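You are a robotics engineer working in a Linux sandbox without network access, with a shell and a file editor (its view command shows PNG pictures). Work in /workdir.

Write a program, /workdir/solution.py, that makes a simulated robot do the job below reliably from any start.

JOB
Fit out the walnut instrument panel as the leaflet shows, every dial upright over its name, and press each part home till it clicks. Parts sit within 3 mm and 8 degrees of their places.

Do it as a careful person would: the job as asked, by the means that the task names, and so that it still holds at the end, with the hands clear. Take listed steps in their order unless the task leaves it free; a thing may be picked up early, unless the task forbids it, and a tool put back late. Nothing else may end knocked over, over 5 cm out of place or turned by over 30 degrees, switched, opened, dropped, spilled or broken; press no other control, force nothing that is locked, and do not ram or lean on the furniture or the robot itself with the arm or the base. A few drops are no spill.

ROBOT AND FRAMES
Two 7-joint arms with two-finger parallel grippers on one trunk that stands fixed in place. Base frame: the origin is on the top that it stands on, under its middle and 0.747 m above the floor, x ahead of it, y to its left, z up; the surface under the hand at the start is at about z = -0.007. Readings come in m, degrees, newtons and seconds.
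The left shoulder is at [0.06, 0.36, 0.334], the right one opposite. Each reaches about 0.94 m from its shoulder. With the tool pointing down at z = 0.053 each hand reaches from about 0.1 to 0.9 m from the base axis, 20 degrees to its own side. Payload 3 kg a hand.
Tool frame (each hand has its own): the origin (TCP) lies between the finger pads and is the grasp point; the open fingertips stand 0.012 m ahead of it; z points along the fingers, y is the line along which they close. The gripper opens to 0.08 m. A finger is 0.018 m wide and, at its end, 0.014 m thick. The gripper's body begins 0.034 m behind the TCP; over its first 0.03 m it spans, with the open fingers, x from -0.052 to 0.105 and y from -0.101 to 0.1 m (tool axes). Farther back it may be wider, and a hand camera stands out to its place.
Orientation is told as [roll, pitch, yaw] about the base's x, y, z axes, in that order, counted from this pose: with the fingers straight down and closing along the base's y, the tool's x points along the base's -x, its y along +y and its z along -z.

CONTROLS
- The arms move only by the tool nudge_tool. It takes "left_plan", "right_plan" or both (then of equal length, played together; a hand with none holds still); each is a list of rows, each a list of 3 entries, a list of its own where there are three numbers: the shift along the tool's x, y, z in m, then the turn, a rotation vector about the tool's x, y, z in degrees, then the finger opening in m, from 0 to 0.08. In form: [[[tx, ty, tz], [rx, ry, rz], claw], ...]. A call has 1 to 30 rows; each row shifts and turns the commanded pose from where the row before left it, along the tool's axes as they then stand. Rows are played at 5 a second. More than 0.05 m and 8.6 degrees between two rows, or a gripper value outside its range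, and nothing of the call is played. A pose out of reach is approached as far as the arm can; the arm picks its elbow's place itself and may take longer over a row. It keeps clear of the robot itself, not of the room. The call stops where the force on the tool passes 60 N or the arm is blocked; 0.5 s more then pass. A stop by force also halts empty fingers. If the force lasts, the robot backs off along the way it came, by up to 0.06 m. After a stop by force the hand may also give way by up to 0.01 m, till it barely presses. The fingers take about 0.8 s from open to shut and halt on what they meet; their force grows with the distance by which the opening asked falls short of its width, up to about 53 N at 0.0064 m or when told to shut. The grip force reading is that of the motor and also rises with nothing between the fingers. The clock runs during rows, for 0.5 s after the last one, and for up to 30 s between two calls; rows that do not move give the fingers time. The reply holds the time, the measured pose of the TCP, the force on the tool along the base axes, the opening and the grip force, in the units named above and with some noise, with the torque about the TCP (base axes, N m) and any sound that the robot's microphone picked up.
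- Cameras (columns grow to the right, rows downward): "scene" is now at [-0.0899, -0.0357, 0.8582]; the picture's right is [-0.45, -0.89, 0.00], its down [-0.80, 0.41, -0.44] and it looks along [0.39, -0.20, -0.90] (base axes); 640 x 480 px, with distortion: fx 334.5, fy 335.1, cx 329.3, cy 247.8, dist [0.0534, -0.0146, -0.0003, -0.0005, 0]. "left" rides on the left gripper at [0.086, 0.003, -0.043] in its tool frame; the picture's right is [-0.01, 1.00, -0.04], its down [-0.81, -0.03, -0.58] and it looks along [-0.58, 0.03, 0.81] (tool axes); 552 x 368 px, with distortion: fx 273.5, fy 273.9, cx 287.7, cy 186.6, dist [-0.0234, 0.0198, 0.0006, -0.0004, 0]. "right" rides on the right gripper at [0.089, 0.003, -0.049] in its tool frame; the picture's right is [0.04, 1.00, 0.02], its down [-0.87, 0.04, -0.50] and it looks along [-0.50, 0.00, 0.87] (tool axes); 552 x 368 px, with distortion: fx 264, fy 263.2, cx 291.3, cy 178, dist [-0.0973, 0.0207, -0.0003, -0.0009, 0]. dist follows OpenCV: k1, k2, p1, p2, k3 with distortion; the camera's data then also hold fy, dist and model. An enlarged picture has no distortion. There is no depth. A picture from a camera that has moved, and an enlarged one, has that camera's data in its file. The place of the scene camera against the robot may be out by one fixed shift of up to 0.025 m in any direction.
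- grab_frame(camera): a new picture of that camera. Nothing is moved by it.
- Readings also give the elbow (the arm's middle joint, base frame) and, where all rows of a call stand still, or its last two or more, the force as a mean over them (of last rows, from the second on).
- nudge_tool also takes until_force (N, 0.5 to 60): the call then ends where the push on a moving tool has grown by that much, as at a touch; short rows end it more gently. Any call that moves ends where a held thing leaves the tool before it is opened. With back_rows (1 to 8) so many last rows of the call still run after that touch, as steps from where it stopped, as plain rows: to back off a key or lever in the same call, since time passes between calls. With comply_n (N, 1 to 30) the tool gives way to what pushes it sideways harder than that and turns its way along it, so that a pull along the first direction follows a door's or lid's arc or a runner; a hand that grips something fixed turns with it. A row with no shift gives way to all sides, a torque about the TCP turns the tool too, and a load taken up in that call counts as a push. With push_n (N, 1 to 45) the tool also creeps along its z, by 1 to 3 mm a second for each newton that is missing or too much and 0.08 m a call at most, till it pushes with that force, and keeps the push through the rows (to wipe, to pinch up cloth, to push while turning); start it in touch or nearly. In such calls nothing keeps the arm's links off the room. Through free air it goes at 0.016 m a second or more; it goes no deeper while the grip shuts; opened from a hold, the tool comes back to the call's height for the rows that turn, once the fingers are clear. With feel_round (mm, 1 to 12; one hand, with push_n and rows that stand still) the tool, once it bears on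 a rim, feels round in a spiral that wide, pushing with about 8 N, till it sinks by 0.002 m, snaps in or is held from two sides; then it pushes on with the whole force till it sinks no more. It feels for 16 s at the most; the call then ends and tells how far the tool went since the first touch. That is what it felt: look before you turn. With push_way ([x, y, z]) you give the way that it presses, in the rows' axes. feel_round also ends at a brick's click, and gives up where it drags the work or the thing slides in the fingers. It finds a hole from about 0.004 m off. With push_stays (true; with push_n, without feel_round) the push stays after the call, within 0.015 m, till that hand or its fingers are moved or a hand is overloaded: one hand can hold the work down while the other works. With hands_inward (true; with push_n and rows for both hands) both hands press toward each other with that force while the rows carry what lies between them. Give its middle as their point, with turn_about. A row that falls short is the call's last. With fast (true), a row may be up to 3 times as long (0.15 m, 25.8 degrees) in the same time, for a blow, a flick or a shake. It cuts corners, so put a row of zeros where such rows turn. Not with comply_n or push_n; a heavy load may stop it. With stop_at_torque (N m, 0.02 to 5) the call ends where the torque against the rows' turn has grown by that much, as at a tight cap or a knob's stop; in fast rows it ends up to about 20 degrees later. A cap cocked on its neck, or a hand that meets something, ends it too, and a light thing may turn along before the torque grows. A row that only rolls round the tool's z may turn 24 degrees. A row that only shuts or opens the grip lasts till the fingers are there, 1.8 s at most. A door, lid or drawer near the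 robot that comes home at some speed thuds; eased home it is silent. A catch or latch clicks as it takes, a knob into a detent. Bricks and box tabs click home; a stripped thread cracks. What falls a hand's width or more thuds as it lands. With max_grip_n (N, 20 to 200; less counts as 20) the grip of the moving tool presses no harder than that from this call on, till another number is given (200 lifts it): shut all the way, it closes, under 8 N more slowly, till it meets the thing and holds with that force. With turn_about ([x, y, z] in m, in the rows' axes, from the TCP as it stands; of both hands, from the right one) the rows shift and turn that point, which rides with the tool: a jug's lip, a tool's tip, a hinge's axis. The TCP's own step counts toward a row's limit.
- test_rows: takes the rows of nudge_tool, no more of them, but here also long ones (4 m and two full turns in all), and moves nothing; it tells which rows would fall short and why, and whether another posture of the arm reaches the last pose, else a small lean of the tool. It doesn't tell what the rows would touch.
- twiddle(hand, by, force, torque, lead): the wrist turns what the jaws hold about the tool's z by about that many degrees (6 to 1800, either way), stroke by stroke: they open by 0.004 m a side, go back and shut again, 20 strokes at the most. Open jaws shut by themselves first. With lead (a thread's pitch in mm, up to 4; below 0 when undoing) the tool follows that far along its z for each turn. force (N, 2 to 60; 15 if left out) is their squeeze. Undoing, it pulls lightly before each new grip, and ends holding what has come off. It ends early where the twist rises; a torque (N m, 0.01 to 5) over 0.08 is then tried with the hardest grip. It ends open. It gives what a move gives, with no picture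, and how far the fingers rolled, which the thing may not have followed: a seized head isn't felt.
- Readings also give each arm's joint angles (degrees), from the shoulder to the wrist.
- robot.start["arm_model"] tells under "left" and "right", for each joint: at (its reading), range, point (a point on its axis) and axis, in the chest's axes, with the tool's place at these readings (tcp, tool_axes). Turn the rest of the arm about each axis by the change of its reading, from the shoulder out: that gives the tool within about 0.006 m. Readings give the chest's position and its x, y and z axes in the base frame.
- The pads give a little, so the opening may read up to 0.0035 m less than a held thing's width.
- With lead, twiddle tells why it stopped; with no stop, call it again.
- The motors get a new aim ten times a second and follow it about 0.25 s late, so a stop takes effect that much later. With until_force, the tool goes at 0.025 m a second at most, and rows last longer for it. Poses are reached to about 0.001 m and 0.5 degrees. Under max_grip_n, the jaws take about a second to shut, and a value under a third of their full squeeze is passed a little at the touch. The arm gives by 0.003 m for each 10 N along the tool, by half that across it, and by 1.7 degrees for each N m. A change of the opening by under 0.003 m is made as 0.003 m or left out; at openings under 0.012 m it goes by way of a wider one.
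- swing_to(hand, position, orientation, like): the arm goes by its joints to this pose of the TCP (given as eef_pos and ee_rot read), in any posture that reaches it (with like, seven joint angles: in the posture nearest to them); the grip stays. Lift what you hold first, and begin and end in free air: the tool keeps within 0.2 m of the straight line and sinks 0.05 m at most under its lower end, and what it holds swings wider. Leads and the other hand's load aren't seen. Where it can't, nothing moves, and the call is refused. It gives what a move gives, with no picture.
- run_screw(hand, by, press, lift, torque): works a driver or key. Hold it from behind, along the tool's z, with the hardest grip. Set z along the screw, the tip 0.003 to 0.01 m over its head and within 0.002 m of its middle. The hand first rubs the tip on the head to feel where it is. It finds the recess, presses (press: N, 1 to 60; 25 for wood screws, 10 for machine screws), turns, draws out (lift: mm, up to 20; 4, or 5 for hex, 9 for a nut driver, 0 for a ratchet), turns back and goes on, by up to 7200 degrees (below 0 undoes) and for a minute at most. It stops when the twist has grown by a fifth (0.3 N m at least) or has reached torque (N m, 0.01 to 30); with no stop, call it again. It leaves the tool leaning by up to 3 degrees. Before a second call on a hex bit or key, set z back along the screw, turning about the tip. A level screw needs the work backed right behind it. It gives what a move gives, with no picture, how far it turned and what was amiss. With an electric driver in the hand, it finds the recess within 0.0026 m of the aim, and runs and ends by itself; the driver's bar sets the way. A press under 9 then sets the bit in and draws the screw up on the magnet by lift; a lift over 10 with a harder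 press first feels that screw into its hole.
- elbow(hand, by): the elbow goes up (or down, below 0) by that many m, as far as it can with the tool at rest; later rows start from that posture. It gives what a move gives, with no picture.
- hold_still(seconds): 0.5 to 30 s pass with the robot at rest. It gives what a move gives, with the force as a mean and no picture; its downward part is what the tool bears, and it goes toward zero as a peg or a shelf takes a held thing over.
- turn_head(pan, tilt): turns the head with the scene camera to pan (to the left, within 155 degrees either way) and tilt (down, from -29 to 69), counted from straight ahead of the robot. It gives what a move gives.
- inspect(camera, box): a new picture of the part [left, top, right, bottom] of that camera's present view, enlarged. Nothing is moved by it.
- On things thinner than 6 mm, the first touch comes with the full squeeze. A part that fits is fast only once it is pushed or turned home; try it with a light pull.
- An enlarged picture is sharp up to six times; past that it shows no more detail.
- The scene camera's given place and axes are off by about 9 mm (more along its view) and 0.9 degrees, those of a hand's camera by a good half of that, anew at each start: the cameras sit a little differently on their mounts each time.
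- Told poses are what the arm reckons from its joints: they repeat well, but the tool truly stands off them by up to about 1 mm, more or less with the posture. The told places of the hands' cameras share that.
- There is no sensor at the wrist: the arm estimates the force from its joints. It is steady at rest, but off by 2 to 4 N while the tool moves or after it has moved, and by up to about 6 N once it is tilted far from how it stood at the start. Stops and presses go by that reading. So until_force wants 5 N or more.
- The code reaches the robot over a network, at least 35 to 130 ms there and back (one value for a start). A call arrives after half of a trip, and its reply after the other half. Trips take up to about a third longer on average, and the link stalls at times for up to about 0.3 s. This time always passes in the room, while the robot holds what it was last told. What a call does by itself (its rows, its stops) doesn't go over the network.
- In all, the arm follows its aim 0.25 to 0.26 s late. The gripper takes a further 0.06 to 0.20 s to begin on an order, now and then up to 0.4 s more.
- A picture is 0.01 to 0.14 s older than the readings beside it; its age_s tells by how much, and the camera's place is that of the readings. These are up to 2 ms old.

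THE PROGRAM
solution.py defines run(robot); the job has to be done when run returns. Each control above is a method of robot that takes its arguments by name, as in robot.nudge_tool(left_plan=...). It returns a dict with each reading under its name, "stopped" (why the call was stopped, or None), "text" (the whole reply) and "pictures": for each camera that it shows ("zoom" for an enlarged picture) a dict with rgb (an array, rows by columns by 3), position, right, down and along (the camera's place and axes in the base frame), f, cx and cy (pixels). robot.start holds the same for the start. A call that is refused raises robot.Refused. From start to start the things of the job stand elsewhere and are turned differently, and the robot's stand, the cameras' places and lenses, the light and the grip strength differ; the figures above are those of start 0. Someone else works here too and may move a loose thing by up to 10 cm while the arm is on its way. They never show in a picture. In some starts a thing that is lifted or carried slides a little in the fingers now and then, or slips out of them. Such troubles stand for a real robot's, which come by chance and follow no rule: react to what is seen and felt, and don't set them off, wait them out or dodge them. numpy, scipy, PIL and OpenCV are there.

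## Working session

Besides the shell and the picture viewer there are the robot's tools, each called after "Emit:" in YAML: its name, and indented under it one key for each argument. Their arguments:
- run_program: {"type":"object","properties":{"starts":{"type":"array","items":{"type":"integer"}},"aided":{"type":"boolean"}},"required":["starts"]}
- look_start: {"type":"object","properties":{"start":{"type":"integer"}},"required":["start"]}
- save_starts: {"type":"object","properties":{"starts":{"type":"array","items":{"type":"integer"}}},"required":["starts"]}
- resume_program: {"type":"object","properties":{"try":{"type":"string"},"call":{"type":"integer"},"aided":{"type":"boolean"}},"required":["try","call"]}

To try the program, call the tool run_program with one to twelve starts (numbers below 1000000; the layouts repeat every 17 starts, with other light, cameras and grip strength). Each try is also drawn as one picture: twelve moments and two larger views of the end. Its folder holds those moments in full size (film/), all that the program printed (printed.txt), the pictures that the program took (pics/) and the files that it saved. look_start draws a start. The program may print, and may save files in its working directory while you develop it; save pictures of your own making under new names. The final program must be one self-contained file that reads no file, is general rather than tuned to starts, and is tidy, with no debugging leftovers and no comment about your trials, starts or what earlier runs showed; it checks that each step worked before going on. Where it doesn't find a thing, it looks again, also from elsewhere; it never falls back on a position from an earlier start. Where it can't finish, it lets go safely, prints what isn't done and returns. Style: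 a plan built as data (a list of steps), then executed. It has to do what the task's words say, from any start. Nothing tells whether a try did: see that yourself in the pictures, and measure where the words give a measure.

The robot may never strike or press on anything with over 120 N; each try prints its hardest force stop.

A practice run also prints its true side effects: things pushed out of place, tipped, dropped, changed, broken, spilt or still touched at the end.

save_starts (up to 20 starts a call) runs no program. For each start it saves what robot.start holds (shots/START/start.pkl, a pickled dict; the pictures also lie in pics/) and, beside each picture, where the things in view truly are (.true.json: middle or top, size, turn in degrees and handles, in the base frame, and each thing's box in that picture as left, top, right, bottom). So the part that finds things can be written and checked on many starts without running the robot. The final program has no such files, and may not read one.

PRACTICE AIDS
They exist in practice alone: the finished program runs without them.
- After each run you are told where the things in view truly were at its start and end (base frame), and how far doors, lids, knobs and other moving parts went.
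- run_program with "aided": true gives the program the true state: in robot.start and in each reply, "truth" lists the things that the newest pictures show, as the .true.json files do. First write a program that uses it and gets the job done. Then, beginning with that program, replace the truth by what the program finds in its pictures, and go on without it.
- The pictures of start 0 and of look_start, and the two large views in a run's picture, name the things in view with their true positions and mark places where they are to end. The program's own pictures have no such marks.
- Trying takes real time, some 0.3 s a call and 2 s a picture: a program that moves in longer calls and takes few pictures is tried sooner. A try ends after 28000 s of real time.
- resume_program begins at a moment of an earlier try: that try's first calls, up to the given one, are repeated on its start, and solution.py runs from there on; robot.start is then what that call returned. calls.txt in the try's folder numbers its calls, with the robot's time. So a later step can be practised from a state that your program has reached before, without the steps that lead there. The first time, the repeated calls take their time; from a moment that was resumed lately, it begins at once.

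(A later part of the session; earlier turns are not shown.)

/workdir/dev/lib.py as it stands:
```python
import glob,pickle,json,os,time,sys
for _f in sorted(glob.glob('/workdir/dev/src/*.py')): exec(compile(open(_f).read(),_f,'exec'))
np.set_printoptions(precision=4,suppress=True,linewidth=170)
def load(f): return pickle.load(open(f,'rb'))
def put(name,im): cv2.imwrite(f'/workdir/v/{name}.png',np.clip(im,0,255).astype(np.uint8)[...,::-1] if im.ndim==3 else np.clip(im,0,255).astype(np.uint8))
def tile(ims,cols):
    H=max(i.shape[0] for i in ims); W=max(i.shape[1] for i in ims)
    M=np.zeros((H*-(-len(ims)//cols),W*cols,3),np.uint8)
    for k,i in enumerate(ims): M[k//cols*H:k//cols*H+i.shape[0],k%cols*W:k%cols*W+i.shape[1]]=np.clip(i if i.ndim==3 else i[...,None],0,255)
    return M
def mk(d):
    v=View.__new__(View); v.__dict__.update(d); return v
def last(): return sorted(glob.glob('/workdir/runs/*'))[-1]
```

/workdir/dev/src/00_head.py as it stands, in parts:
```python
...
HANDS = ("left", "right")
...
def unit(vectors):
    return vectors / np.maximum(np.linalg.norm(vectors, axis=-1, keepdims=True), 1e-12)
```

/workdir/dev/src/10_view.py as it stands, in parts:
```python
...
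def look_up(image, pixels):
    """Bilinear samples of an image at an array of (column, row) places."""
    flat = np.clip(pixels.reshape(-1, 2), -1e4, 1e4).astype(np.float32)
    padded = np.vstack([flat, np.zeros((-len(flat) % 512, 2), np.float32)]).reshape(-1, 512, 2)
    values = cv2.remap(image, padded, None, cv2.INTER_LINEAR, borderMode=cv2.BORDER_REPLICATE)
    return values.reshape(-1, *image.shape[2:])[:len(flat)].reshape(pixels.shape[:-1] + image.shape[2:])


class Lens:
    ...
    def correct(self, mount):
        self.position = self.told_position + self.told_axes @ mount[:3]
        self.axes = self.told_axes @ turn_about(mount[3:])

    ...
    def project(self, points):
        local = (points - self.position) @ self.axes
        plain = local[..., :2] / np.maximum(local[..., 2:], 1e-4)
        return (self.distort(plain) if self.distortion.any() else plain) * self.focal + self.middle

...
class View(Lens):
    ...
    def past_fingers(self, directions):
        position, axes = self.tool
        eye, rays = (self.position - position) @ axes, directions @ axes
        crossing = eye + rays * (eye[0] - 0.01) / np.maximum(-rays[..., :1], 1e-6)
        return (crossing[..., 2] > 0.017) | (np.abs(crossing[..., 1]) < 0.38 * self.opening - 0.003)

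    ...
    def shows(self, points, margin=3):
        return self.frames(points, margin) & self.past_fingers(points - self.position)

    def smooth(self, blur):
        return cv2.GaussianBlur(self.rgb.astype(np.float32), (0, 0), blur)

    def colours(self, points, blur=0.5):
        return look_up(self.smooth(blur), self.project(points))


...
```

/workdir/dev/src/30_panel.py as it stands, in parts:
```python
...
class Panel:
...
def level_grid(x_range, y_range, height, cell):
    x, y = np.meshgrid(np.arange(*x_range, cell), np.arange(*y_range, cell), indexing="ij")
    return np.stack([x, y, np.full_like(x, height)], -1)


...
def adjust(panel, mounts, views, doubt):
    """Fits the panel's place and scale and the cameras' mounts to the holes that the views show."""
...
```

Emit:
run_program:
  starts: [10,11,12,13,14,15,16]
  aided: true

```text
start 10: the program ran to its end; ended at 71 s after 72 calls; force stops 0; side effects: none; picture: runs/013_start10/film.png
truly, at the start (base frame, m): cream choke pull middle [0.572, 0.07, 0.022], turned 1.0 degrees; oil gauge middle [0.192, 0.155, 0.014], turned -123.0 degrees; dash clock middle [0.214, 0.078, 0.018], turned -101.0 degrees; volt gauge middle [0.465, 0.101, 0.016], turned -50.0 degrees; green warning jewel middle [0.214, -0.532, 0.015], turned -105.0 degrees; red warning jewel middle [0.189, -0.481, 0.015], turned 81.0 degrees; blue warning jewel middle [0.203, -0.573, 0.015], turned -105.0 degrees; yellow warning jewel middle [0.178, -0.522, 0.015], turned -105.0 degrees; orange warning jewel middle [0.167, -0.563, 0.015], turned -156.0 degrees; green warning jewel middle [0.226, -0.491, 0.015], turned 53.0 degrees; black dash rocker middle [0.374, -0.462, 0.007], turned -110.0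 degrees; red dash rocker middle [0.352, -0.561, 0.007], turned -48.0 degrees; black dash rocker middle [0.384, -0.614, 0.007], turned -85.0 degrees; black dash rocker middle [0.435, -0.508, 0.007], turned -98.0 degrees; chrome choke ferrule middle [0.561, 0.106, 0.025], turned -92.0 degrees; fluted dash knob middle [0.59, -0.502, 0.0], turned -116.0 degrees
truly, at the end (base frame, m): cream choke pull middle [0.572, 0.07, 0.022], turned 1.0 degrees; fuel gauge middle [0.35, 0.193, 0.011], turned -88.0 degrees; oil gauge middle [0.192, 0.155, 0.014], turned -123.0 degrees; dash clock middle [0.214, 0.078, 0.018], turned -101.0 degrees; water gauge middle [0.312, 0.079, 0.012], turned -105.0 degrees; volt gauge middle [0.465, 0.101, 0.016], turned -50.0 degrees; green warning jewel middle [0.214, -0.532, 0.015], turned -105.0 degrees; red warning jewel middle [0.189, -0.481, 0.015], turned 81.0 degrees; blue warning jewel middle [0.203, -0.573, 0.015], turned -105.0 degrees; yellow warning jewel middle [0.178, -0.522, 0.015], turned -105.0 degrees; orange warning jewel middle [0.167, -0.563, 0.015], turned -156.0 degrees; green warning jewel middle [0.226, -0.491, 0.015], turned 53.0 degrees; black dash rocker middle [0.374, -0.462, 0.007], turned -110.0 degrees; red dash rocker middle [0.352, -0.561, 0.007], turned -48.0 degrees; black dash rocker middle [0.384, -0.614, 0.007], turned -85.0 degrees; black dash rocker middle [0.435, -0.508, 0.007], turned -98.0 degrees
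0.75 Panel(origin=array([ 0.306, -0.22 ,  0.065]), yaw=np.float64(-84.0), scale=np.float64(0.9600000000000001))
left [0.31 0.43 0.7 ] False [163.3  12.1 -99.5 119.4  13.3  63.2 113.6] [ -9. -24.  -1.  83.  -6. 138. -14.]
right [ 0.34 -0.18  0.41] False [-42.8 -47.4  41.3 133.5  37.6 104.9  24.5] [ 22. -36.  -1. 141.  20.  84.  62.]
right [ 0.29 -0.14  0.39] False [-42.8 -47.3  41.3 133.4  37.5 104.9  24.4] [ 40. -37.   1. 142.   5.  84.  24.]
right [ 0.31 -0.07  0.41] False [-42.6 -47.2  41.3 133.4  37.4 104.9  24.1] [ 52. -18.   1. 125.  -8.  94. -22.]
short 0.0431, -0.1908, 0.5941]
right hand out of reach, approached as far as the arm can: row 1 (row 1: the arm would meet the other arm; short by 0.009 m and 4.0 degrees)
right joints allow a turn about the tool's z of: [0.0, -260.0]
c
short 0.0431, -0.1908, 0.5941]
right hand out of reach, approached as far as the arm can: row 1 (row 1: the arm would meet the other arm; short by 0.018 m and 4.0 degrees)
right joints allow a turn about the tool's z of: [0.0, -260.0]
c
short 0.0431, -0.1908, 0.5941]
right hand out of reach, approached as far as the arm can: row 1 (row 1: the arm would meet the other arm; short by 0.021 m and 2.0 degrees)
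right joints allow a turn about the tool's z of: [0.0, -260.0]
c

start 11: the program ran to its end; ended at 79 s after 72 calls; force stops 0; side effects: none; picture: runs/013_start11/film.png
truly, at the start (base frame, m): cream choke pull middle [0.611, -0.031, 0.028], turned 34.0 degrees; fuel gauge middle [0.467, 0.028, 0.016], turned -49.0 degrees; oil gauge middle [0.42, 0.126, 0.02], turned -85.0 degrees; dash clock middle [0.205, 0.01, 0.024], turned -76.0 degrees; water gauge middle [0.253, 0.088, 0.018], turned -112.0 degrees; volt gauge middle [0.382, 0.003, 0.022], turned -52.0 degrees; green warning jewel middle [0.226, -0.659, 0.021], turned 173.0 degrees; red warning jewel middle [0.179, -0.609, 0.021], turned -158.0 degrees; blue warning jewel middle [0.169, -0.648, 0.021], turned -178.0 degrees; yellow warning jewel middle [0.252, -0.694, 0.021], turned 79.0 degrees; orange warning jewel middle [0.196, -0.682, 0.021], turned -74.0 degrees; green warning jewel middle [0.222, -0.717, 0.021], turned -152.0 degrees; black dash rocker middle [0.338, -0.57, 0.013], turned -109.0 degrees; red dash rocker middle [0.418, -0.572, 0.013], turned -102.0 degrees; black dash rocker middle [0.404, -0.698, 0.013], turned -109.0 degrees; black dash rocker middle [0.48, -0.59, 0.013], turned -78.0 degrees
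truly, at the end (base frame, m): cream choke pull middle [0.611, -0.031, 0.028], turned 34.0 degrees; fuel gauge middle [0.467, 0.028, 0.016], turned -49.0 degrees; oil gauge middle [0.42, 0.126, 0.02], turned -85.0 degrees; dash clock middle [0.205, 0.01, 0.024], turned -76.0 degrees; water gauge middle [0.253, 0.088, 0.018], turned -112.0 degrees; volt gauge middle [0.382, 0.003, 0.022], turned -52.0 degrees; green warning jewel middle [0.226, -0.659, 0.021], turned 173.0 degrees; red warning jewel middle [0.179, -0.609, 0.021], turned -158.0 degrees; blue warning jewel middle [0.169, -0.648, 0.021], turned -178.0 degrees; yellow warning jewel middle [0.252, -0.694, 0.021], turned 79.0 degrees; orange warning jewel middle [0.196, -0.682, 0.021], turned -74.0 degrees; green warning jewel middle [0.222, -0.717, 0.021], turned -152.0 degrees; black dash rocker middle [0.338, -0.57, 0.013], turned -109.0 degrees; red dash rocker middle [0.418, -0.572, 0.013], turned -102.0 degrees; black dash rocker middle [0.404, -0.698, 0.013], turned -109.0 degrees; black dash rocker middle [0.48, -0.59, 0.013], turned -78.0 degrees
0.77 Panel(origin=array([ 0.333, -0.28 ,  0.065]), yaw=np.float64(-90.0), scale=np.float64(0.9850000000000001))
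left [0.31 0.43 0.7 ] False [ 59.4   9.9   7.3 107.8  -1.4  62.3 117.1] [ -9. -23.  -1.  83.  -6. 138. -14.]
right [ 0.38 -0.25  0.4 ] False [-59.8 -50.8  45.5 132.7  40.2 107.9  18.3] [ 10. -34.  -1. 140.  18.  86.  56.]
right [ 0.33 -0.19  0.39] False [-59.9 -50.6  45.5 132.6  40.1 108.   18.2] [ 28. -37.   1. 143.   4.  84.  18.]
right [ 0.36 -0.13  0.4 ] False [-59.9 -50.6  45.5 132.6  40.1 108.   18.2] [ 41. -20.   2. 127.  -9.  93. -26.]
short t hand out of reach, approached as far as the arm can: row 1 (row 1: the arm would meet the other arm; short by 0.008 m and 3.0 degrees)
right joints allow a turn about the tool's z of: [0.0, -70.0]
chest position: [0.0, 0.0003, 0
short t hand out of reach, approached as far as the arm can: row 1 (row 1: the arm would meet the other arm; short by 0.018 m and 4.0 degrees)
right joints allow a turn about the tool's z of: [0.0, -70.0]
chest position: [0.0, 0.0003, 0
short ht hand out of reach, approached as far as the arm can: row 1 (row 1: the arm would meet the other arm; short by 0.02 m and 2.0 degrees)
right joints allow a turn about the tool's z of: [0.0, -70.0]
chest position: [0.0, 0.0003, 0

start 12: the program ran to its end; ended at 85 s after 72 calls; force stops 0; side effects: none; picture: runs/013_start12/film.png
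truly, at the start (base frame, m): cream choke pull middle [0.392, 0.41, 0.03], turned -53.0 degrees; oil gauge middle [0.484, 0.327, 0.022], turned -111.0 degrees; dash clock middle [0.257, 0.306, 0.026], turned -90.0 degrees; water gauge middle [0.498, 0.406, 0.02], turned -106.0 degrees; volt gauge middle [0.383, 0.304, 0.024], turned -65.0 degrees; green warning jewel middle [0.284, -0.409, 0.023], turned 162.0 degrees; red warning jewel middle [0.283, -0.313, 0.023], turned 134.0 degrees; blue warning jewel middle [0.283, -0.361, 0.023], turned 105.0 degrees; yellow warning jewel middle [0.241, -0.362, 0.023], turned 65.0 degrees; orange warning jewel middle [0.24, -0.313, 0.023], turned -121.0 degrees; green warning jewel middle [0.241, -0.41, 0.023], turned 174.0 degrees; black dash rocker middle [0.381, -0.293, 0.014], turned -65.0 degrees; red dash rocker middle [0.438, -0.38, 0.014], turned -70.0 degrees; black dash rocker middle [0.343, -0.403, 0.014], turned -73.0 degrees; black dash rocker middle [0.568, -0.245, 0.014], turned -90.0 degrees; chrome choke ferrule middle [0.356, 0.387, 0.034], turned 12.0 degrees
truly, at the end (base frame, m): cream choke pull middle [0.392, 0.41, 0.03], turned -53.0 degrees; fuel gauge middle [0.245, 0.402, 0.018], turned -61.0 degrees; oil gauge middle [0.484, 0.327, 0.022], turned -111.0 degrees; dash clock middle [0.257, 0.306, 0.026], turned -90.0 degrees; water gauge middle [0.498, 0.406, 0.02], turned -106.0 degrees; volt gauge middle [0.383, 0.304, 0.024], turned -65.0 degrees; green warning jewel middle [0.284, -0.409, 0.023], turned 162.0 degrees; red warning jewel middle [0.283, -0.313, 0.023], turned 134.0 degrees; blue warning jewel middle [0.283, -0.361, 0.023], turned 105.0 degrees; yellow warning jewel middle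 [0.241, -0.362, 0.023], turned 65.0 degrees; orange warning jewel middle [0.24, -0.313, 0.023], turned -121.0 degrees; green warning jewel middle [0.241, -0.41, 0.023], turned 174.0 degrees; black dash rocker middle [0.381, -0.293, 0.014], turned -65.0 degrees; red dash rocker middle [0.438, -0.38, 0.014], turned -70.0 degrees; black dash rocker middle [0.343, -0.403, 0.014], turned -73.0 degrees; black dash rocker middle [0.568, -0.245, 0.014], turned -90.0 degrees
0.73 Panel(origin=array([0.327, 0.014, 0.065]), yaw=np.float64(-88.0), scale=np.float64(1.0850000000000002))

start 13: the program ran to its end; ended at 87 s after 72 calls; force stops 0; side effects: none; picture: runs/013_start13/film.png
truly, at the start (base frame, m): cream choke pull middle [0.357, 0.117, 0.023], turned 3.0 degrees; fuel gauge middle [0.362, 0.265, 0.011], turned -62.0 degrees; oil gauge middle [0.479, 0.265, 0.015], turned -110.0 degrees; dash clock middle [0.277, 0.151, 0.019], turned -94.0 degrees; water gauge middle [0.197, 0.221, 0.013], turned -90.0 degrees; volt gauge middle [0.534, 0.098, 0.017], turned -74.0 degrees; green warning jewel middle [0.306, -0.527, 0.016], turned 179.0 degrees; red warning jewel middle [0.305, -0.629, 0.016], turned -72.0 degrees; blue warning jewel middle [0.343, -0.612, 0.016], turned 121.0 degrees; yellow warning jewel middle [0.286, -0.586, 0.016], turned -91.0 degrees; orange warning jewel middle [0.324, -0.569, 0.016], turned 144.0 degrees; green warning jewel middle [0.268, -0.543, 0.016], turned 52.0 degrees; black dash rocker middle [0.389, -0.467, 0.007], turned -71.0 degrees; red dash rocker middle [0.424, -0.574, 0.007], turned -124.0 degrees; black dash rocker middle [0.396, -0.522, 0.007], turned -88.0 degrees; black dash rocker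 middle [0.542, -0.455, 0.007], turned -111.0 degrees
truly, at the end (base frame, m): cream choke pull middle [0.357, 0.117, 0.023], turned 3.0 degrees; fuel gauge middle [0.362, 0.265, 0.011], turned -62.0 degrees; oil gauge middle [0.479, 0.265, 0.015], turned -110.0 degrees; dash clock middle [0.277, 0.151, 0.019], turned -94.0 degrees; water gauge middle [0.197, 0.221, 0.013], turned -90.0 degrees; volt gauge middle [0.534, 0.098, 0.017], turned -74.0 degrees; green warning jewel middle [0.306, -0.527, 0.016], turned 179.0 degrees; red warning jewel middle [0.305, -0.629, 0.016], turned -72.0 degrees; blue warning jewel middle [0.343, -0.612, 0.016], turned 121.0 degrees; yellow warning jewel middle [0.286, -0.586, 0.016], turned -91.0 degrees; orange warning jewel middle [0.324, -0.569, 0.016], turned 144.0 degrees; green warning jewel middle [0.268, -0.543, 0.016], turned 52.0 degrees; black dash rocker middle [0.389, -0.467, 0.007], turned -71.0 degrees; red dash rocker middle [0.424, -0.574, 0.007], turned -124.0 degrees; black dash rocker middle [0.396, -0.522, 0.007], turned -88.0 degrees; black dash rocker middle [0.542, -0.455, 0.007], turned -111.0 degrees
0.77 Panel(origin=array([ 0.303, -0.175,  0.065]), yaw=np.float64(-88.0), scale=np.float64(1.06))

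start 14: the program ran to its end; ended at 91 s after 72 calls; force stops 0; side effects: none; picture: runs/013_start14/film.png
truly, at the start (base frame, m): cream choke pull middle [0.308, 0.144, 0.03], turned 78.0 degrees; fuel gauge middle [0.551, 0.103, 0.018], turned -25.0 degrees; dash clock middle [0.407, 0.116, 0.026], turned -82.0 degrees; water gauge middle [0.501, 0.237, 0.02], turned -116.0 degrees; volt gauge middle [0.355, 0.228, 0.024], turned -66.0 degrees; green warning jewel middle [0.237, -0.47, 0.023], turned -21.0 degrees; red warning jewel middle [0.263, -0.524, 0.023], turned 19.0 degrees; blue warning jewel middle [0.212, -0.556, 0.023], turned 9.0 degrees; yellow warning jewel middle [0.25, -0.567, 0.023], turned 162.0 degrees; orange warning jewel middle [0.225, -0.513, 0.023], turned 159.0 degrees; green warning jewel middle [0.275, -0.481, 0.023], turned 0.0 degrees; black dash rocker middle [0.435, -0.537, 0.014], turned 85.0 degrees; red dash rocker middle [0.44, -0.474, 0.014], turned 114.0 degrees; black dash rocker middle [0.389, -0.447, 0.014], turned -41.0 degrees; black dash rocker middle [0.643, -0.428, 0.014], turned -58.0 degrees; chrome choke ferrule middle [0.327, 0.109, 0.033], turned 37.0 degrees
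truly, at the end (base frame, m): cream choke pull middle [0.308, 0.144, 0.03], turned 78.0 degrees; fuel gauge middle [0.551, 0.103, 0.018], turned -25.0 degrees; oil gauge middle [0.159, 0.139, 0.022], turned -89.0 degrees; dash clock middle [0.407, 0.116, 0.026], turned -82.0 degrees; water gauge middle [0.501, 0.237, 0.02], turned -116.0 degrees; volt gauge middle [0.355, 0.228, 0.024], turned -66.0 degrees; green warning jewel middle [0.237, -0.47, 0.023], turned -21.0 degrees; red warning jewel middle [0.263, -0.524, 0.023], turned 19.0 degrees; blue warning jewel middle [0.212, -0.556, 0.023], turned 9.0 degrees; yellow warning jewel middle [0.25, -0.567, 0.023], turned 162.0 degrees; orange warning jewel middle [0.225, -0.513, 0.023], turned 159.0 degrees; green warning jewel middle [0.275, -0.481, 0.023], turned 0.0 degrees; black dash rocker middle [0.435, -0.537, 0.014], turned 85.0 degrees; red dash rocker middle [0.44, -0.474, 0.014], turned 114.0 degrees; black dash rocker middle [0.389, -0.447, 0.014], turned -41.0 degrees; black dash rocker middle [0.643, -0.428, 0.014], turned -58.0 degrees
0.73 Panel(origin=array([ 0.348, -0.178,  0.065]), yaw=np.float64(-84.0), scale=np.float64(1.0100000000000002))

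start 15: the program ran to its end; ended at 86 s after 72 calls; force stops 0; side effects: none; picture: runs/013_start15/film.png
truly, at the start (base frame, m): cream choke pull middle [0.44, 0.15, 0.029], turned -47.0 degrees; fuel gauge middle [0.337, 0.255, 0.016], turned -31.0 degrees; oil gauge middle [0.474, 0.288, 0.021], turned -98.0 degrees; dash clock middle [0.242, 0.14, 0.025], turned -105.0 degrees; water gauge middle [0.245, 0.24, 0.019], turned -115.0 degrees; volt gauge middle [0.358, 0.147, 0.023], turned -61.0 degrees; green warning jewel middle [0.257, -0.553, 0.022], turned 146.0 degrees; red warning jewel middle [0.241, -0.508, 0.022], turned -69.0 degrees; blue warning jewel middle [0.314, -0.584, 0.022], turned -21.0 degrees; yellow warning jewel middle [0.297, -0.539, 0.022], turned 53.0 degrees; orange warning jewel middle [0.281, -0.493, 0.022], turned 27.0 degrees; green warning jewel middle [0.273, -0.599, 0.022], turned 93.0 degrees; black dash rocker middle [0.41, -0.579, 0.013], turned 117.0 degrees; red dash rocker middle [0.478, -0.476, 0.013], turned 70.0 degrees; black dash rocker middle [0.377, -0.53, 0.013], turned -79.0 degrees; black dash rocker middle [0.426, -0.459, 0.013], turned -93.0 degrees
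truly, at the end (base frame, m): cream choke pull middle [0.44, 0.15, 0.029], turned -47.0 degrees; fuel gauge middle [0.337, 0.255, 0.016], turned -31.0 degrees; oil gauge middle [0.474, 0.288, 0.021], turned -98.0 degrees; dash clock middle [0.242, 0.14, 0.025], turned -105.0 degrees; water gauge middle [0.245, 0.24, 0.019], turned -115.0 degrees; volt gauge middle [0.358, 0.147, 0.023], turned -61.0 degrees; green warning jewel middle [0.257, -0.553, 0.022], turned 146.0 degrees; red warning jewel middle [0.241, -0.508, 0.022], turned -69.0 degrees; blue warning jewel middle [0.314, -0.584, 0.022], turned -21.0 degrees; yellow warning jewel middle [0.297, -0.539, 0.022], turned 53.0 degrees; orange warning jewel middle [0.281, -0.493, 0.022], turned 27.0 degrees; green warning jewel middle [0.273, -0.599, 0.022], turned 93.0 degrees; black dash rocker middle [0.41, -0.579, 0.013], turned 117.0 degrees; red dash rocker middle [0.478, -0.476, 0.013], turned 70.0 degrees; black dash rocker middle [0.377, -0.53, 0.013], turned -79.0 degrees; black dash rocker middle [0.426, -0.459, 0.013], turned -93.0 degrees
0.74 Panel(origin=array([ 0.312, -0.19 ,  0.065]), yaw=np.float64(-88.0), scale=np.float64(1.06))

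start 16: the program ran to its end; ended at 86 s after 72 calls; force stops 0; side effects: none; picture: runs/013_start16/film.png
truly, at the start (base frame, m): cream choke pull middle [0.514, 0.173, 0.032], turned -15.0 degrees; fuel gauge middle [0.476, 0.014, 0.02], turned -83.0 degrees; oil gauge middle [0.254, 0.173, 0.024], turned -105.0 degrees; dash clock middle [0.252, 0.085, 0.028], turned -83.0 degrees; water gauge middle [0.378, 0.194, 0.022], turned -91.0 degrees; volt gauge middle [0.387, 0.068, 0.026], turned -75.0 degrees; green warning jewel middle [0.243, -0.526, 0.025], turned 6.0 degrees; red warning jewel middle [0.228, -0.618, 0.025], turned 110.0 degrees; blue warning jewel middle [0.236, -0.572, 0.025], turned -130.0 degrees; yellow warning jewel middle [0.187, -0.611, 0.025], turned 125.0 degrees; orange warning jewel middle [0.195, -0.565, 0.025], turned 55.0 degrees; green warning jewel middle [0.177, -0.515, 0.025], turned -167.0 degrees; black dash rocker middle [0.34, -0.485, 0.016], turned -78.0 degrees; red dash rocker middle [0.452, -0.42, 0.016], turned -79.0 degrees; black dash rocker middle [0.299, -0.652, 0.016], turned -91.0 degrees; black dash rocker middle [0.388, -0.575, 0.016], turned -110.0 degrees
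truly, at the end (base frame, m): cream choke pull middle [0.514, 0.173, 0.032], turned -15.0 degrees; fuel gauge middle [0.476, 0.014, 0.02], turned -83.0 degrees; oil gauge middle [0.254, 0.173, 0.024], turned -105.0 degrees; dash clock middle [0.252, 0.085, 0.028], turned -83.0 degrees; water gauge middle [0.378, 0.194, 0.022], turned -91.0 degrees; volt gauge middle [0.387, 0.068, 0.026], turned -75.0 degrees; green warning jewel middle [0.243, -0.526, 0.025], turned 6.0 degrees; red warning jewel middle [0.228, -0.618, 0.025], turned 110.0 degrees; blue warning jewel middle [0.236, -0.572, 0.025], turned -130.0 degrees; yellow warning jewel middle [0.187, -0.611, 0.025], turned 125.0 degrees; orange warning jewel middle [0.195, -0.565, 0.025], turned 55.0 degrees; green warning jewel middle [0.177, -0.515, 0.025], turned -167.0 degrees; black dash rocker middle [0.34, -0.485, 0.016], turned -78.0 degrees; red dash rocker middle [0.452, -0.42, 0.016], turned -79.0 degrees; black dash rocker middle [0.299, -0.652, 0.016], turned -91.0 degrees; black dash rocker middle [0.388, -0.575, 0.016], turned -110.0 degrees
0.76 Panel(origin=array([ 0.303, -0.214,  0.065]), yaw=np.float64(-92.0), scale=np.float64(1.06))
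```

```bash
cd /workdir
cat >> dev/lib.py <<'EOF'
def truth(L):
    T={}
    for f in glob.glob('/workdir/shots/*/pics/*.true.json'):
        if int(f.split('/')[3])%17==L%17:
            for t in json.load(open(f))['things']:
                if not any(k[0]==t['name'] and np.linalg.norm(np.array(k[1])-t['centre'])<0.004 for k in T): T[(t['name'],tuple(t['centre']))]=t
    return list(T.values())
def survey(L):
    d=load(glob.glob(f'/workdir/runs/01[123]_start{L}/survey.pkl')[0])
    for k in ('top','cal'): d[k]=[mk(v) for v in d[k]]
    for k in ('wide','near'): d[k]={h:[mk(v) for v in vs] for h,vs in d[k].items()}
    c=f'/workdir/v/cal{L}.pkl'
    if not os.path.exists(c):
        panel=Panel(**d['panel']); mounts={h:np.zeros(6) for h in HANDS}; log=[]
        high=d['cal'][0:3]+d['cal'][9:12]
        for doubt in (0.02,0.006,0.002):
            panel,n=adjust(panel,mounts,high+(sum(d['near'].values(),[]) if doubt<0.01 else []),doubt); log.append(list(n.values()))
        m0={h:m.copy() for h,m in mounts.items()}; p0=panel
        for doubt in (0.004,0.0015):
            panel,n=adjust(panel,mounts,d['cal']+sum(d['near'].values(),[]),doubt); log.append(list(n.values()))
        print(L,log,'d',((panel.origin-p0.origin)*1000).round(1),[((mounts[h]-m0[h])[:3]*1000).round(1).tolist() for h in HANDS])
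        pickle.dump((panel.__dict__,mounts),open(c,'wb'))
    p,d['mounts']=load(c); d['panel']=Panel(**p)
    for v in d['top']+d['cal']+sum(d['wide'].values(),[])+sum(d['near'].values(),[]): v.correct(d['mounts'][v.hand])
    return d
EOF
cat > dev/t6.py <<'EOF'
exec(open('/workdir/dev/lib.py').read())
for L in range(17):
    d=survey(L); T=truth(L); g=[t for t in T if 'clock' in t['name']][0]; p=d['panel']
    print('    ',p.origin,round(p.yaw,1),round(p.scale,3),round(g['size'][0]/p.scale*1000,1),'H',round((p.origin[2]-g['foot_top_z'][0])/p.scale*1000,1),[(d['mounts'][h][:3]*1000).round(1).tolist() for h in HANDS])
EOF
time python3 dev/t6.py
```

```text
0 [[30, 32], [34, 34], [34, 37], [64, 59], [73, 79]] d [-0.  -0.2  0. ] [[0.2, -0.5, 0.3], [-1.2, 0.3, 0.4]]
     [ 0.3096 -0.2168  0.0695] -90.9 1.081 58.3 H 70.8 [[1.5, 4.0, -4.9], [1.9, 4.9, -7.6]]
1 [[4, 31], [19, 38], [46, 28], [88, 75], [96, 75]] d [-0.1  0.  -0.7] [[1.4, -1.1, 1.6], [0.5, -2.0, 1.7]]
     [ 0.319  -0.1872  0.0611] -86.3 0.954 57.6 H 71.3 [[2.1, 0.1, -4.4], [-3.5, 1.3, 5.5]]
2 [[37, 37], [40, 36], [40, 36], [90, 74], [88, 93]] d [ 0.3  0.2 -1. ] [[0.8, 1.4, 1.4], [-1.7, -1.6, 1.0]]
     [0.304  0.0144 0.0633] -87.3 0.932 57.9 H 71.2 [[3.6, 4.4, -2.1], [-1.7, -2.3, -6.0]]
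3 [[29, 32], [35, 36], [33, 30], [79, 73], [78, 75]] d [-0.1 -0.  -0.6] [[-0.8, -0.2, 0.4], [1.4, -0.6, 0.5]]
     [ 0.2927 -0.2382  0.0645] -87.2 0.976 58.4 H 70.2 [[-0.6, -0.4, 3.3], [0.6, -0.1, -1.7]]
4 [[29, 28], [29, 41], [36, 40], [38, 73], [70, 79]] d [-0.2  0.1  0.3] [[0.6, 0.7, -0.1], [-0.3, -0.9, -0.1]]
     [0.2865 0.1378 0.0753] -92.6 1.082 58.2 H 70.5 [[1.6, 7.7, -2.8], [-0.6, 1.6, -5.9]]
5 [[32, 33], [33, 40], [34, 44], [79, 83], [80, 83]] d [-0.1 -0.2 -0.1] [[0.7, 1.1, 0.8], [-0.6, -1.3, 0.2]]
     [ 0.2968 -0.1383  0.0682] -84.0 0.978 58.3 H 70.8 [[-0.8, 0.7, 3.8], [3.4, 0.9, -0.1]]
6 [[30, 32], [30, 32], [30, 32], [68, 52], [74, 103]] d [ 0.3  0.5 -1.3] [[-1.7, -1.8, -0.8], [-0.1, 0.4, -0.4]]
     [0.3104 0.1796 0.0621] -92.2 0.974 58.5 H 69.9 [[-4.5, -5.3, 2.6], [7.2, 0.3, -10.9]]
7 [[38, 14], [48, 34], [50, 44], [93, 65], [102, 97]] d [-0.1 -0.  -0.2] [[0.2, 1.2, 0.3], [-0.1, 0.4, 0.2]]
     [0.33   0.0098 0.0645] -85.4 1.012 58.3 H 70.6 [[-4.8, -6.2, -3.9], [3.7, 1.3, -9.8]]
8 [[2, 32], [34, 31], [40, 31], [65, 50], [84, 72]] d [ 0.   0.  -0.5] [[-0.4, -0.8, 0.7], [-0.7, 0.4, 1.3]]
     [ 0.3305 -0.1854  0.0672] -89.1 1.079 58.4 H 70.6 [[0.0, -0.5, -8.4], [1.1, -5.6, 2.6]]
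9 [[32, 22], [39, 28], [40, 32], [59, 78], [59, 79]] d [ 1.   0.7 -1.9] [[-0.8, -4.4, 0.7], [0.1, -0.2, 1.6]]
     [0.3375 0.1844 0.072 ] -95.1 1.065 58.2 H 70.4 [[-5.5, 3.6, 1.6], [-2.7, -2.6, -0.5]]
10 [[32, 0], [45, 6], [45, 7], [93, 7], [93, 10]] d [-0.8  0.2  1. ] [[1.1, -1.5, -0.4], [0.1, 0.5, -0.6]]
     [ 0.3066 -0.2064  0.0599] -83.7 0.946 58.2 H 71.8 [[-1.2, -3.0, -1.2], [6.1, 1.4, 5.4]]
11 [[31, 5], [31, 6], [31, 3], [65, 8], [75, 13]] d [ 0.2 -1.8 -2.4] [[-0.7, 0.9, -2.2], [23.4, -2.8, 28.8]]
     [ 0.3251 -0.2866  0.0651] -90.0 0.963 58.1 H 70.6 [[1.4, 5.1, -4.7], [25.5, -4.7, 29.2]]
12 [[38, 36], [44, 36], [41, 36], [81, 80], [84, 81]] d [-0.  0. -0.] [[-0.8, -0.7, 0.3], [1.0, -1.1, 0.3]]
     [0.3267 0.012  0.0698] -87.5 1.068 58.0 H 69.1 [[-7.2, 1.6, 4.5], [2.3, 0.0, -1.4]]
13 [[29, 30], [31, 34], [28, 39], [53, 58], [72, 66]] d [ 0.1  0.4 -0.8] [[0.9, -3.6, 1.1], [-0.3, 0.7, 1.0]]
     [ 0.3092 -0.1782  0.0632] -88.1 1.036 57.9 H 70.7 [[1.5, -4.6, 8.5], [-2.3, 6.6, 10.1]]
14 [[31, 33], [35, 40], [39, 40], [62, 74], [77, 78]] d [ 0.3  0.1 -0.9] [[2.5, -0.1, 0.8], [0.9, -0.5, 0.6]]
     [ 0.348  -0.177   0.0696] -83.2 0.998 58.1 H 71.7 [[-0.7, -2.7, 9.0], [-6.6, 1.5, -3.6]]
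15 [[15, 32], [46, 31], [41, 31], [64, 41], [82, 74]] d [-0.1  0.1 -0.2] [[1.1, 1.0, 0.9], [-0.4, -1.2, 0.3]]
     [ 0.3072 -0.1752  0.0713] -87.7 1.077 57.6 H 70.9 [[5.8, 2.2, 8.4], [-3.0, -2.1, -12.5]]
16 [[29, 31], [31, 32], [31, 32], [60, 56], [70, 71]] d [-0.  -0.1 -0.5] [[-0.8, -0.8, -0.1], [-0.1, 0.3, 0.9]]
     [ 0.2949 -0.2166  0.071 ] -92.0 1.03 58.2 H 69.9 [[0.7, 1.2, 7.8], [6.9, -4.3, 5.3]]
real	0m26.501s
user	0m26.150s
sys	0m1.242s
```

```bash
cd /workdir; cat > dev/src/35_stereo.py <<'EOF'
# ---------------------------------------------------------------- what stands on the bench

def contrast(view):
    """The picture's fine detail, whatever the exposure."""
    light = np.log(view.smooth(0.8) + 25)
    return light - cv2.GaussianBlur(light, (0, 0), 2.5)


def pixel_grid(view):
    return np.stack(np.meshgrid(*map(np.arange, view.size)), -1).astype(float)


def edge_points(view, others, table):
    """Points in the room for the edges of a view: each at the height where the other views agree."""
    rays = view.rays(pixel_grid(view))
    detail = contrast(view)
    energy = np.sqrt(cv2.blur((detail ** 2).mean(-1), (3, 3)))
    usable = ndimage.binary_erosion(view.past_fingers(rays), iterations=6) & (rays[..., 2] < -0.5)
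    usable &= energy > max(0.012, 2.5 * np.median(energy))
    rows, columns = (2 * index for index in np.nonzero(usable[::2, ::2]))
    down, across = (step.ravel() for step in np.mgrid[-4:5:2, -4:5:2])
    window = rows[:, None] + down, columns[:, None] + across
    patch = unit(detail[window].reshape(len(rows), -1))
    fan = rays[rows[:, None] + [0, 1, 0], columns[:, None] + [0, 0, 1]]
    fan = fan / -fan[..., 2:]
    above = view.position[2] - table
    drops = 1 / np.linspace(1 / (above + 0.02), 1 / (above - 0.33), 110)
    scores = np.full((len(others), len(drops), len(rows)), np.nan, np.float32)
    for score, other in zip(scores, others):
        image = contrast(other)
        shown = ndimage.binary_erosion(other.past_fingers(other.rays(pixel_grid(other))), iterations=5).astype(np.float32)
        for index, drop in enumerate(drops):
            pixels = other.project(view.position + fan * drop).astype(np.float32)
            inside = look_up(shown, pixels[:, 0]) > 0.5
            middle, below, beside = np.moveaxis(pixels[inside, :, None], 1, 0)
            seen = look_up(image, middle + down[:, None] * (below - middle) + across[:, None] * (beside - middle))
            score[index, inside] = np.einsum("ij,ij->i", unit(seen.reshape(len(seen), 75)), patch[inside])
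    ranked = -np.sort(-np.nan_to_num(scores, nan=0.45), axis=0)
    merit = ranked[:3].mean(0)
    best = merit.argmax(0)
    rival = np.where(np.abs(np.arange(len(drops))[:, None] - best) > 4, merit, -1).max(0)
    sure = (merit.max(0) > 0.7) & (1 - merit.max(0) < 0.7 * (1 - rival))
    return (view.position + fan[:, 0] * drops[best, None])[sure]


def standing_points(views, table):
    """Points on whatever rises above the table, each found from at least two views."""
    clouds = []
    for view in views:
        others = sorted(views, key=lambda other: np.linalg.norm(other.position - view.position))
        others = [other for other in others if np.linalg.norm(other.position - view.position) > 0.03][:4]
        points = edge_points(view, others, table)
        clouds.append(points[points[:, 2] > table + 0.012])
    points = np.vstack(clouds)
    counts = [cKDTree(cloud).query_ball_point(points, 0.01, return_length=True) for cloud in clouds]
    return points[(np.array(counts) >= 3).sum(0) >= 2]


EOF
sed -i 's/padded = np.vstack(\[flat, np.zeros((-len(flat) % 512, 2)/padded = np.vstack([flat, np.zeros((512 - len(flat) % 512, 2)/' dev/src/10_view.py
cat >> dev/lib.py <<'EOF'
def ortho(views,grid):
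    acc=0;w=0
    for v in views:
        k=v.shows(grid)*np.exp(-np.sum((grid-v.position)[...,:2]**2,-1)/0.005)+1e-30*0
        acc=acc+v.colours(grid)*k[...,None]; w=w+k
    return acc/np.maximum(w,1e-200)[...,None]
EOF
cat > dev/t7.py <<'EOF'
exec(open('/workdir/dev/lib.py').read())
ims=[]
for L in map(int,sys.argv[1:]):
    d=survey(L); p=d['panel']; t=time.time()
    P=np.vstack([standing_points(d['wide'][h],p.table) for h in HANDS]); print(L,len(P),time.time()-t)
    pickle.dump(P,open(f'v/pts{L}.pkl','wb'))
    c=0.0018; y0=p.origin[1]-0.8
    g=level_grid((0,0.8),(y0,y0+1.6),p.table+0.01,c); im=ortho(sum(d['wide'].values(),[]),g).astype(np.uint8)
    P=P[np.argsort(P[:,2])]; col=cv2.applyColorMap(np.clip((P[:,2]-p.table)/0.3*255,0,255).astype(np.uint8)[:,None],cv2.COLORMAP_JET)[:,0,::-1]
    i,j=(P[:,0]/c).astype(int),((P[:,1]-y0)/c).astype(int); ok=(i>=0)&(i<im.shape[0])&(j>=0)&(j<im.shape[1])
    im2=im//2; im2[i[ok],j[ok]]=col[ok]; ims+=[im[::-1,::-1],im2[::-1,::-1]]
put('a',tile(ims,2))
EOF
python3 dev/t7.py 0 6 14
```

```text
0 63286 35.6368203163147
6 71871 35.41093134880066
14 74823 39.15101432800293
```

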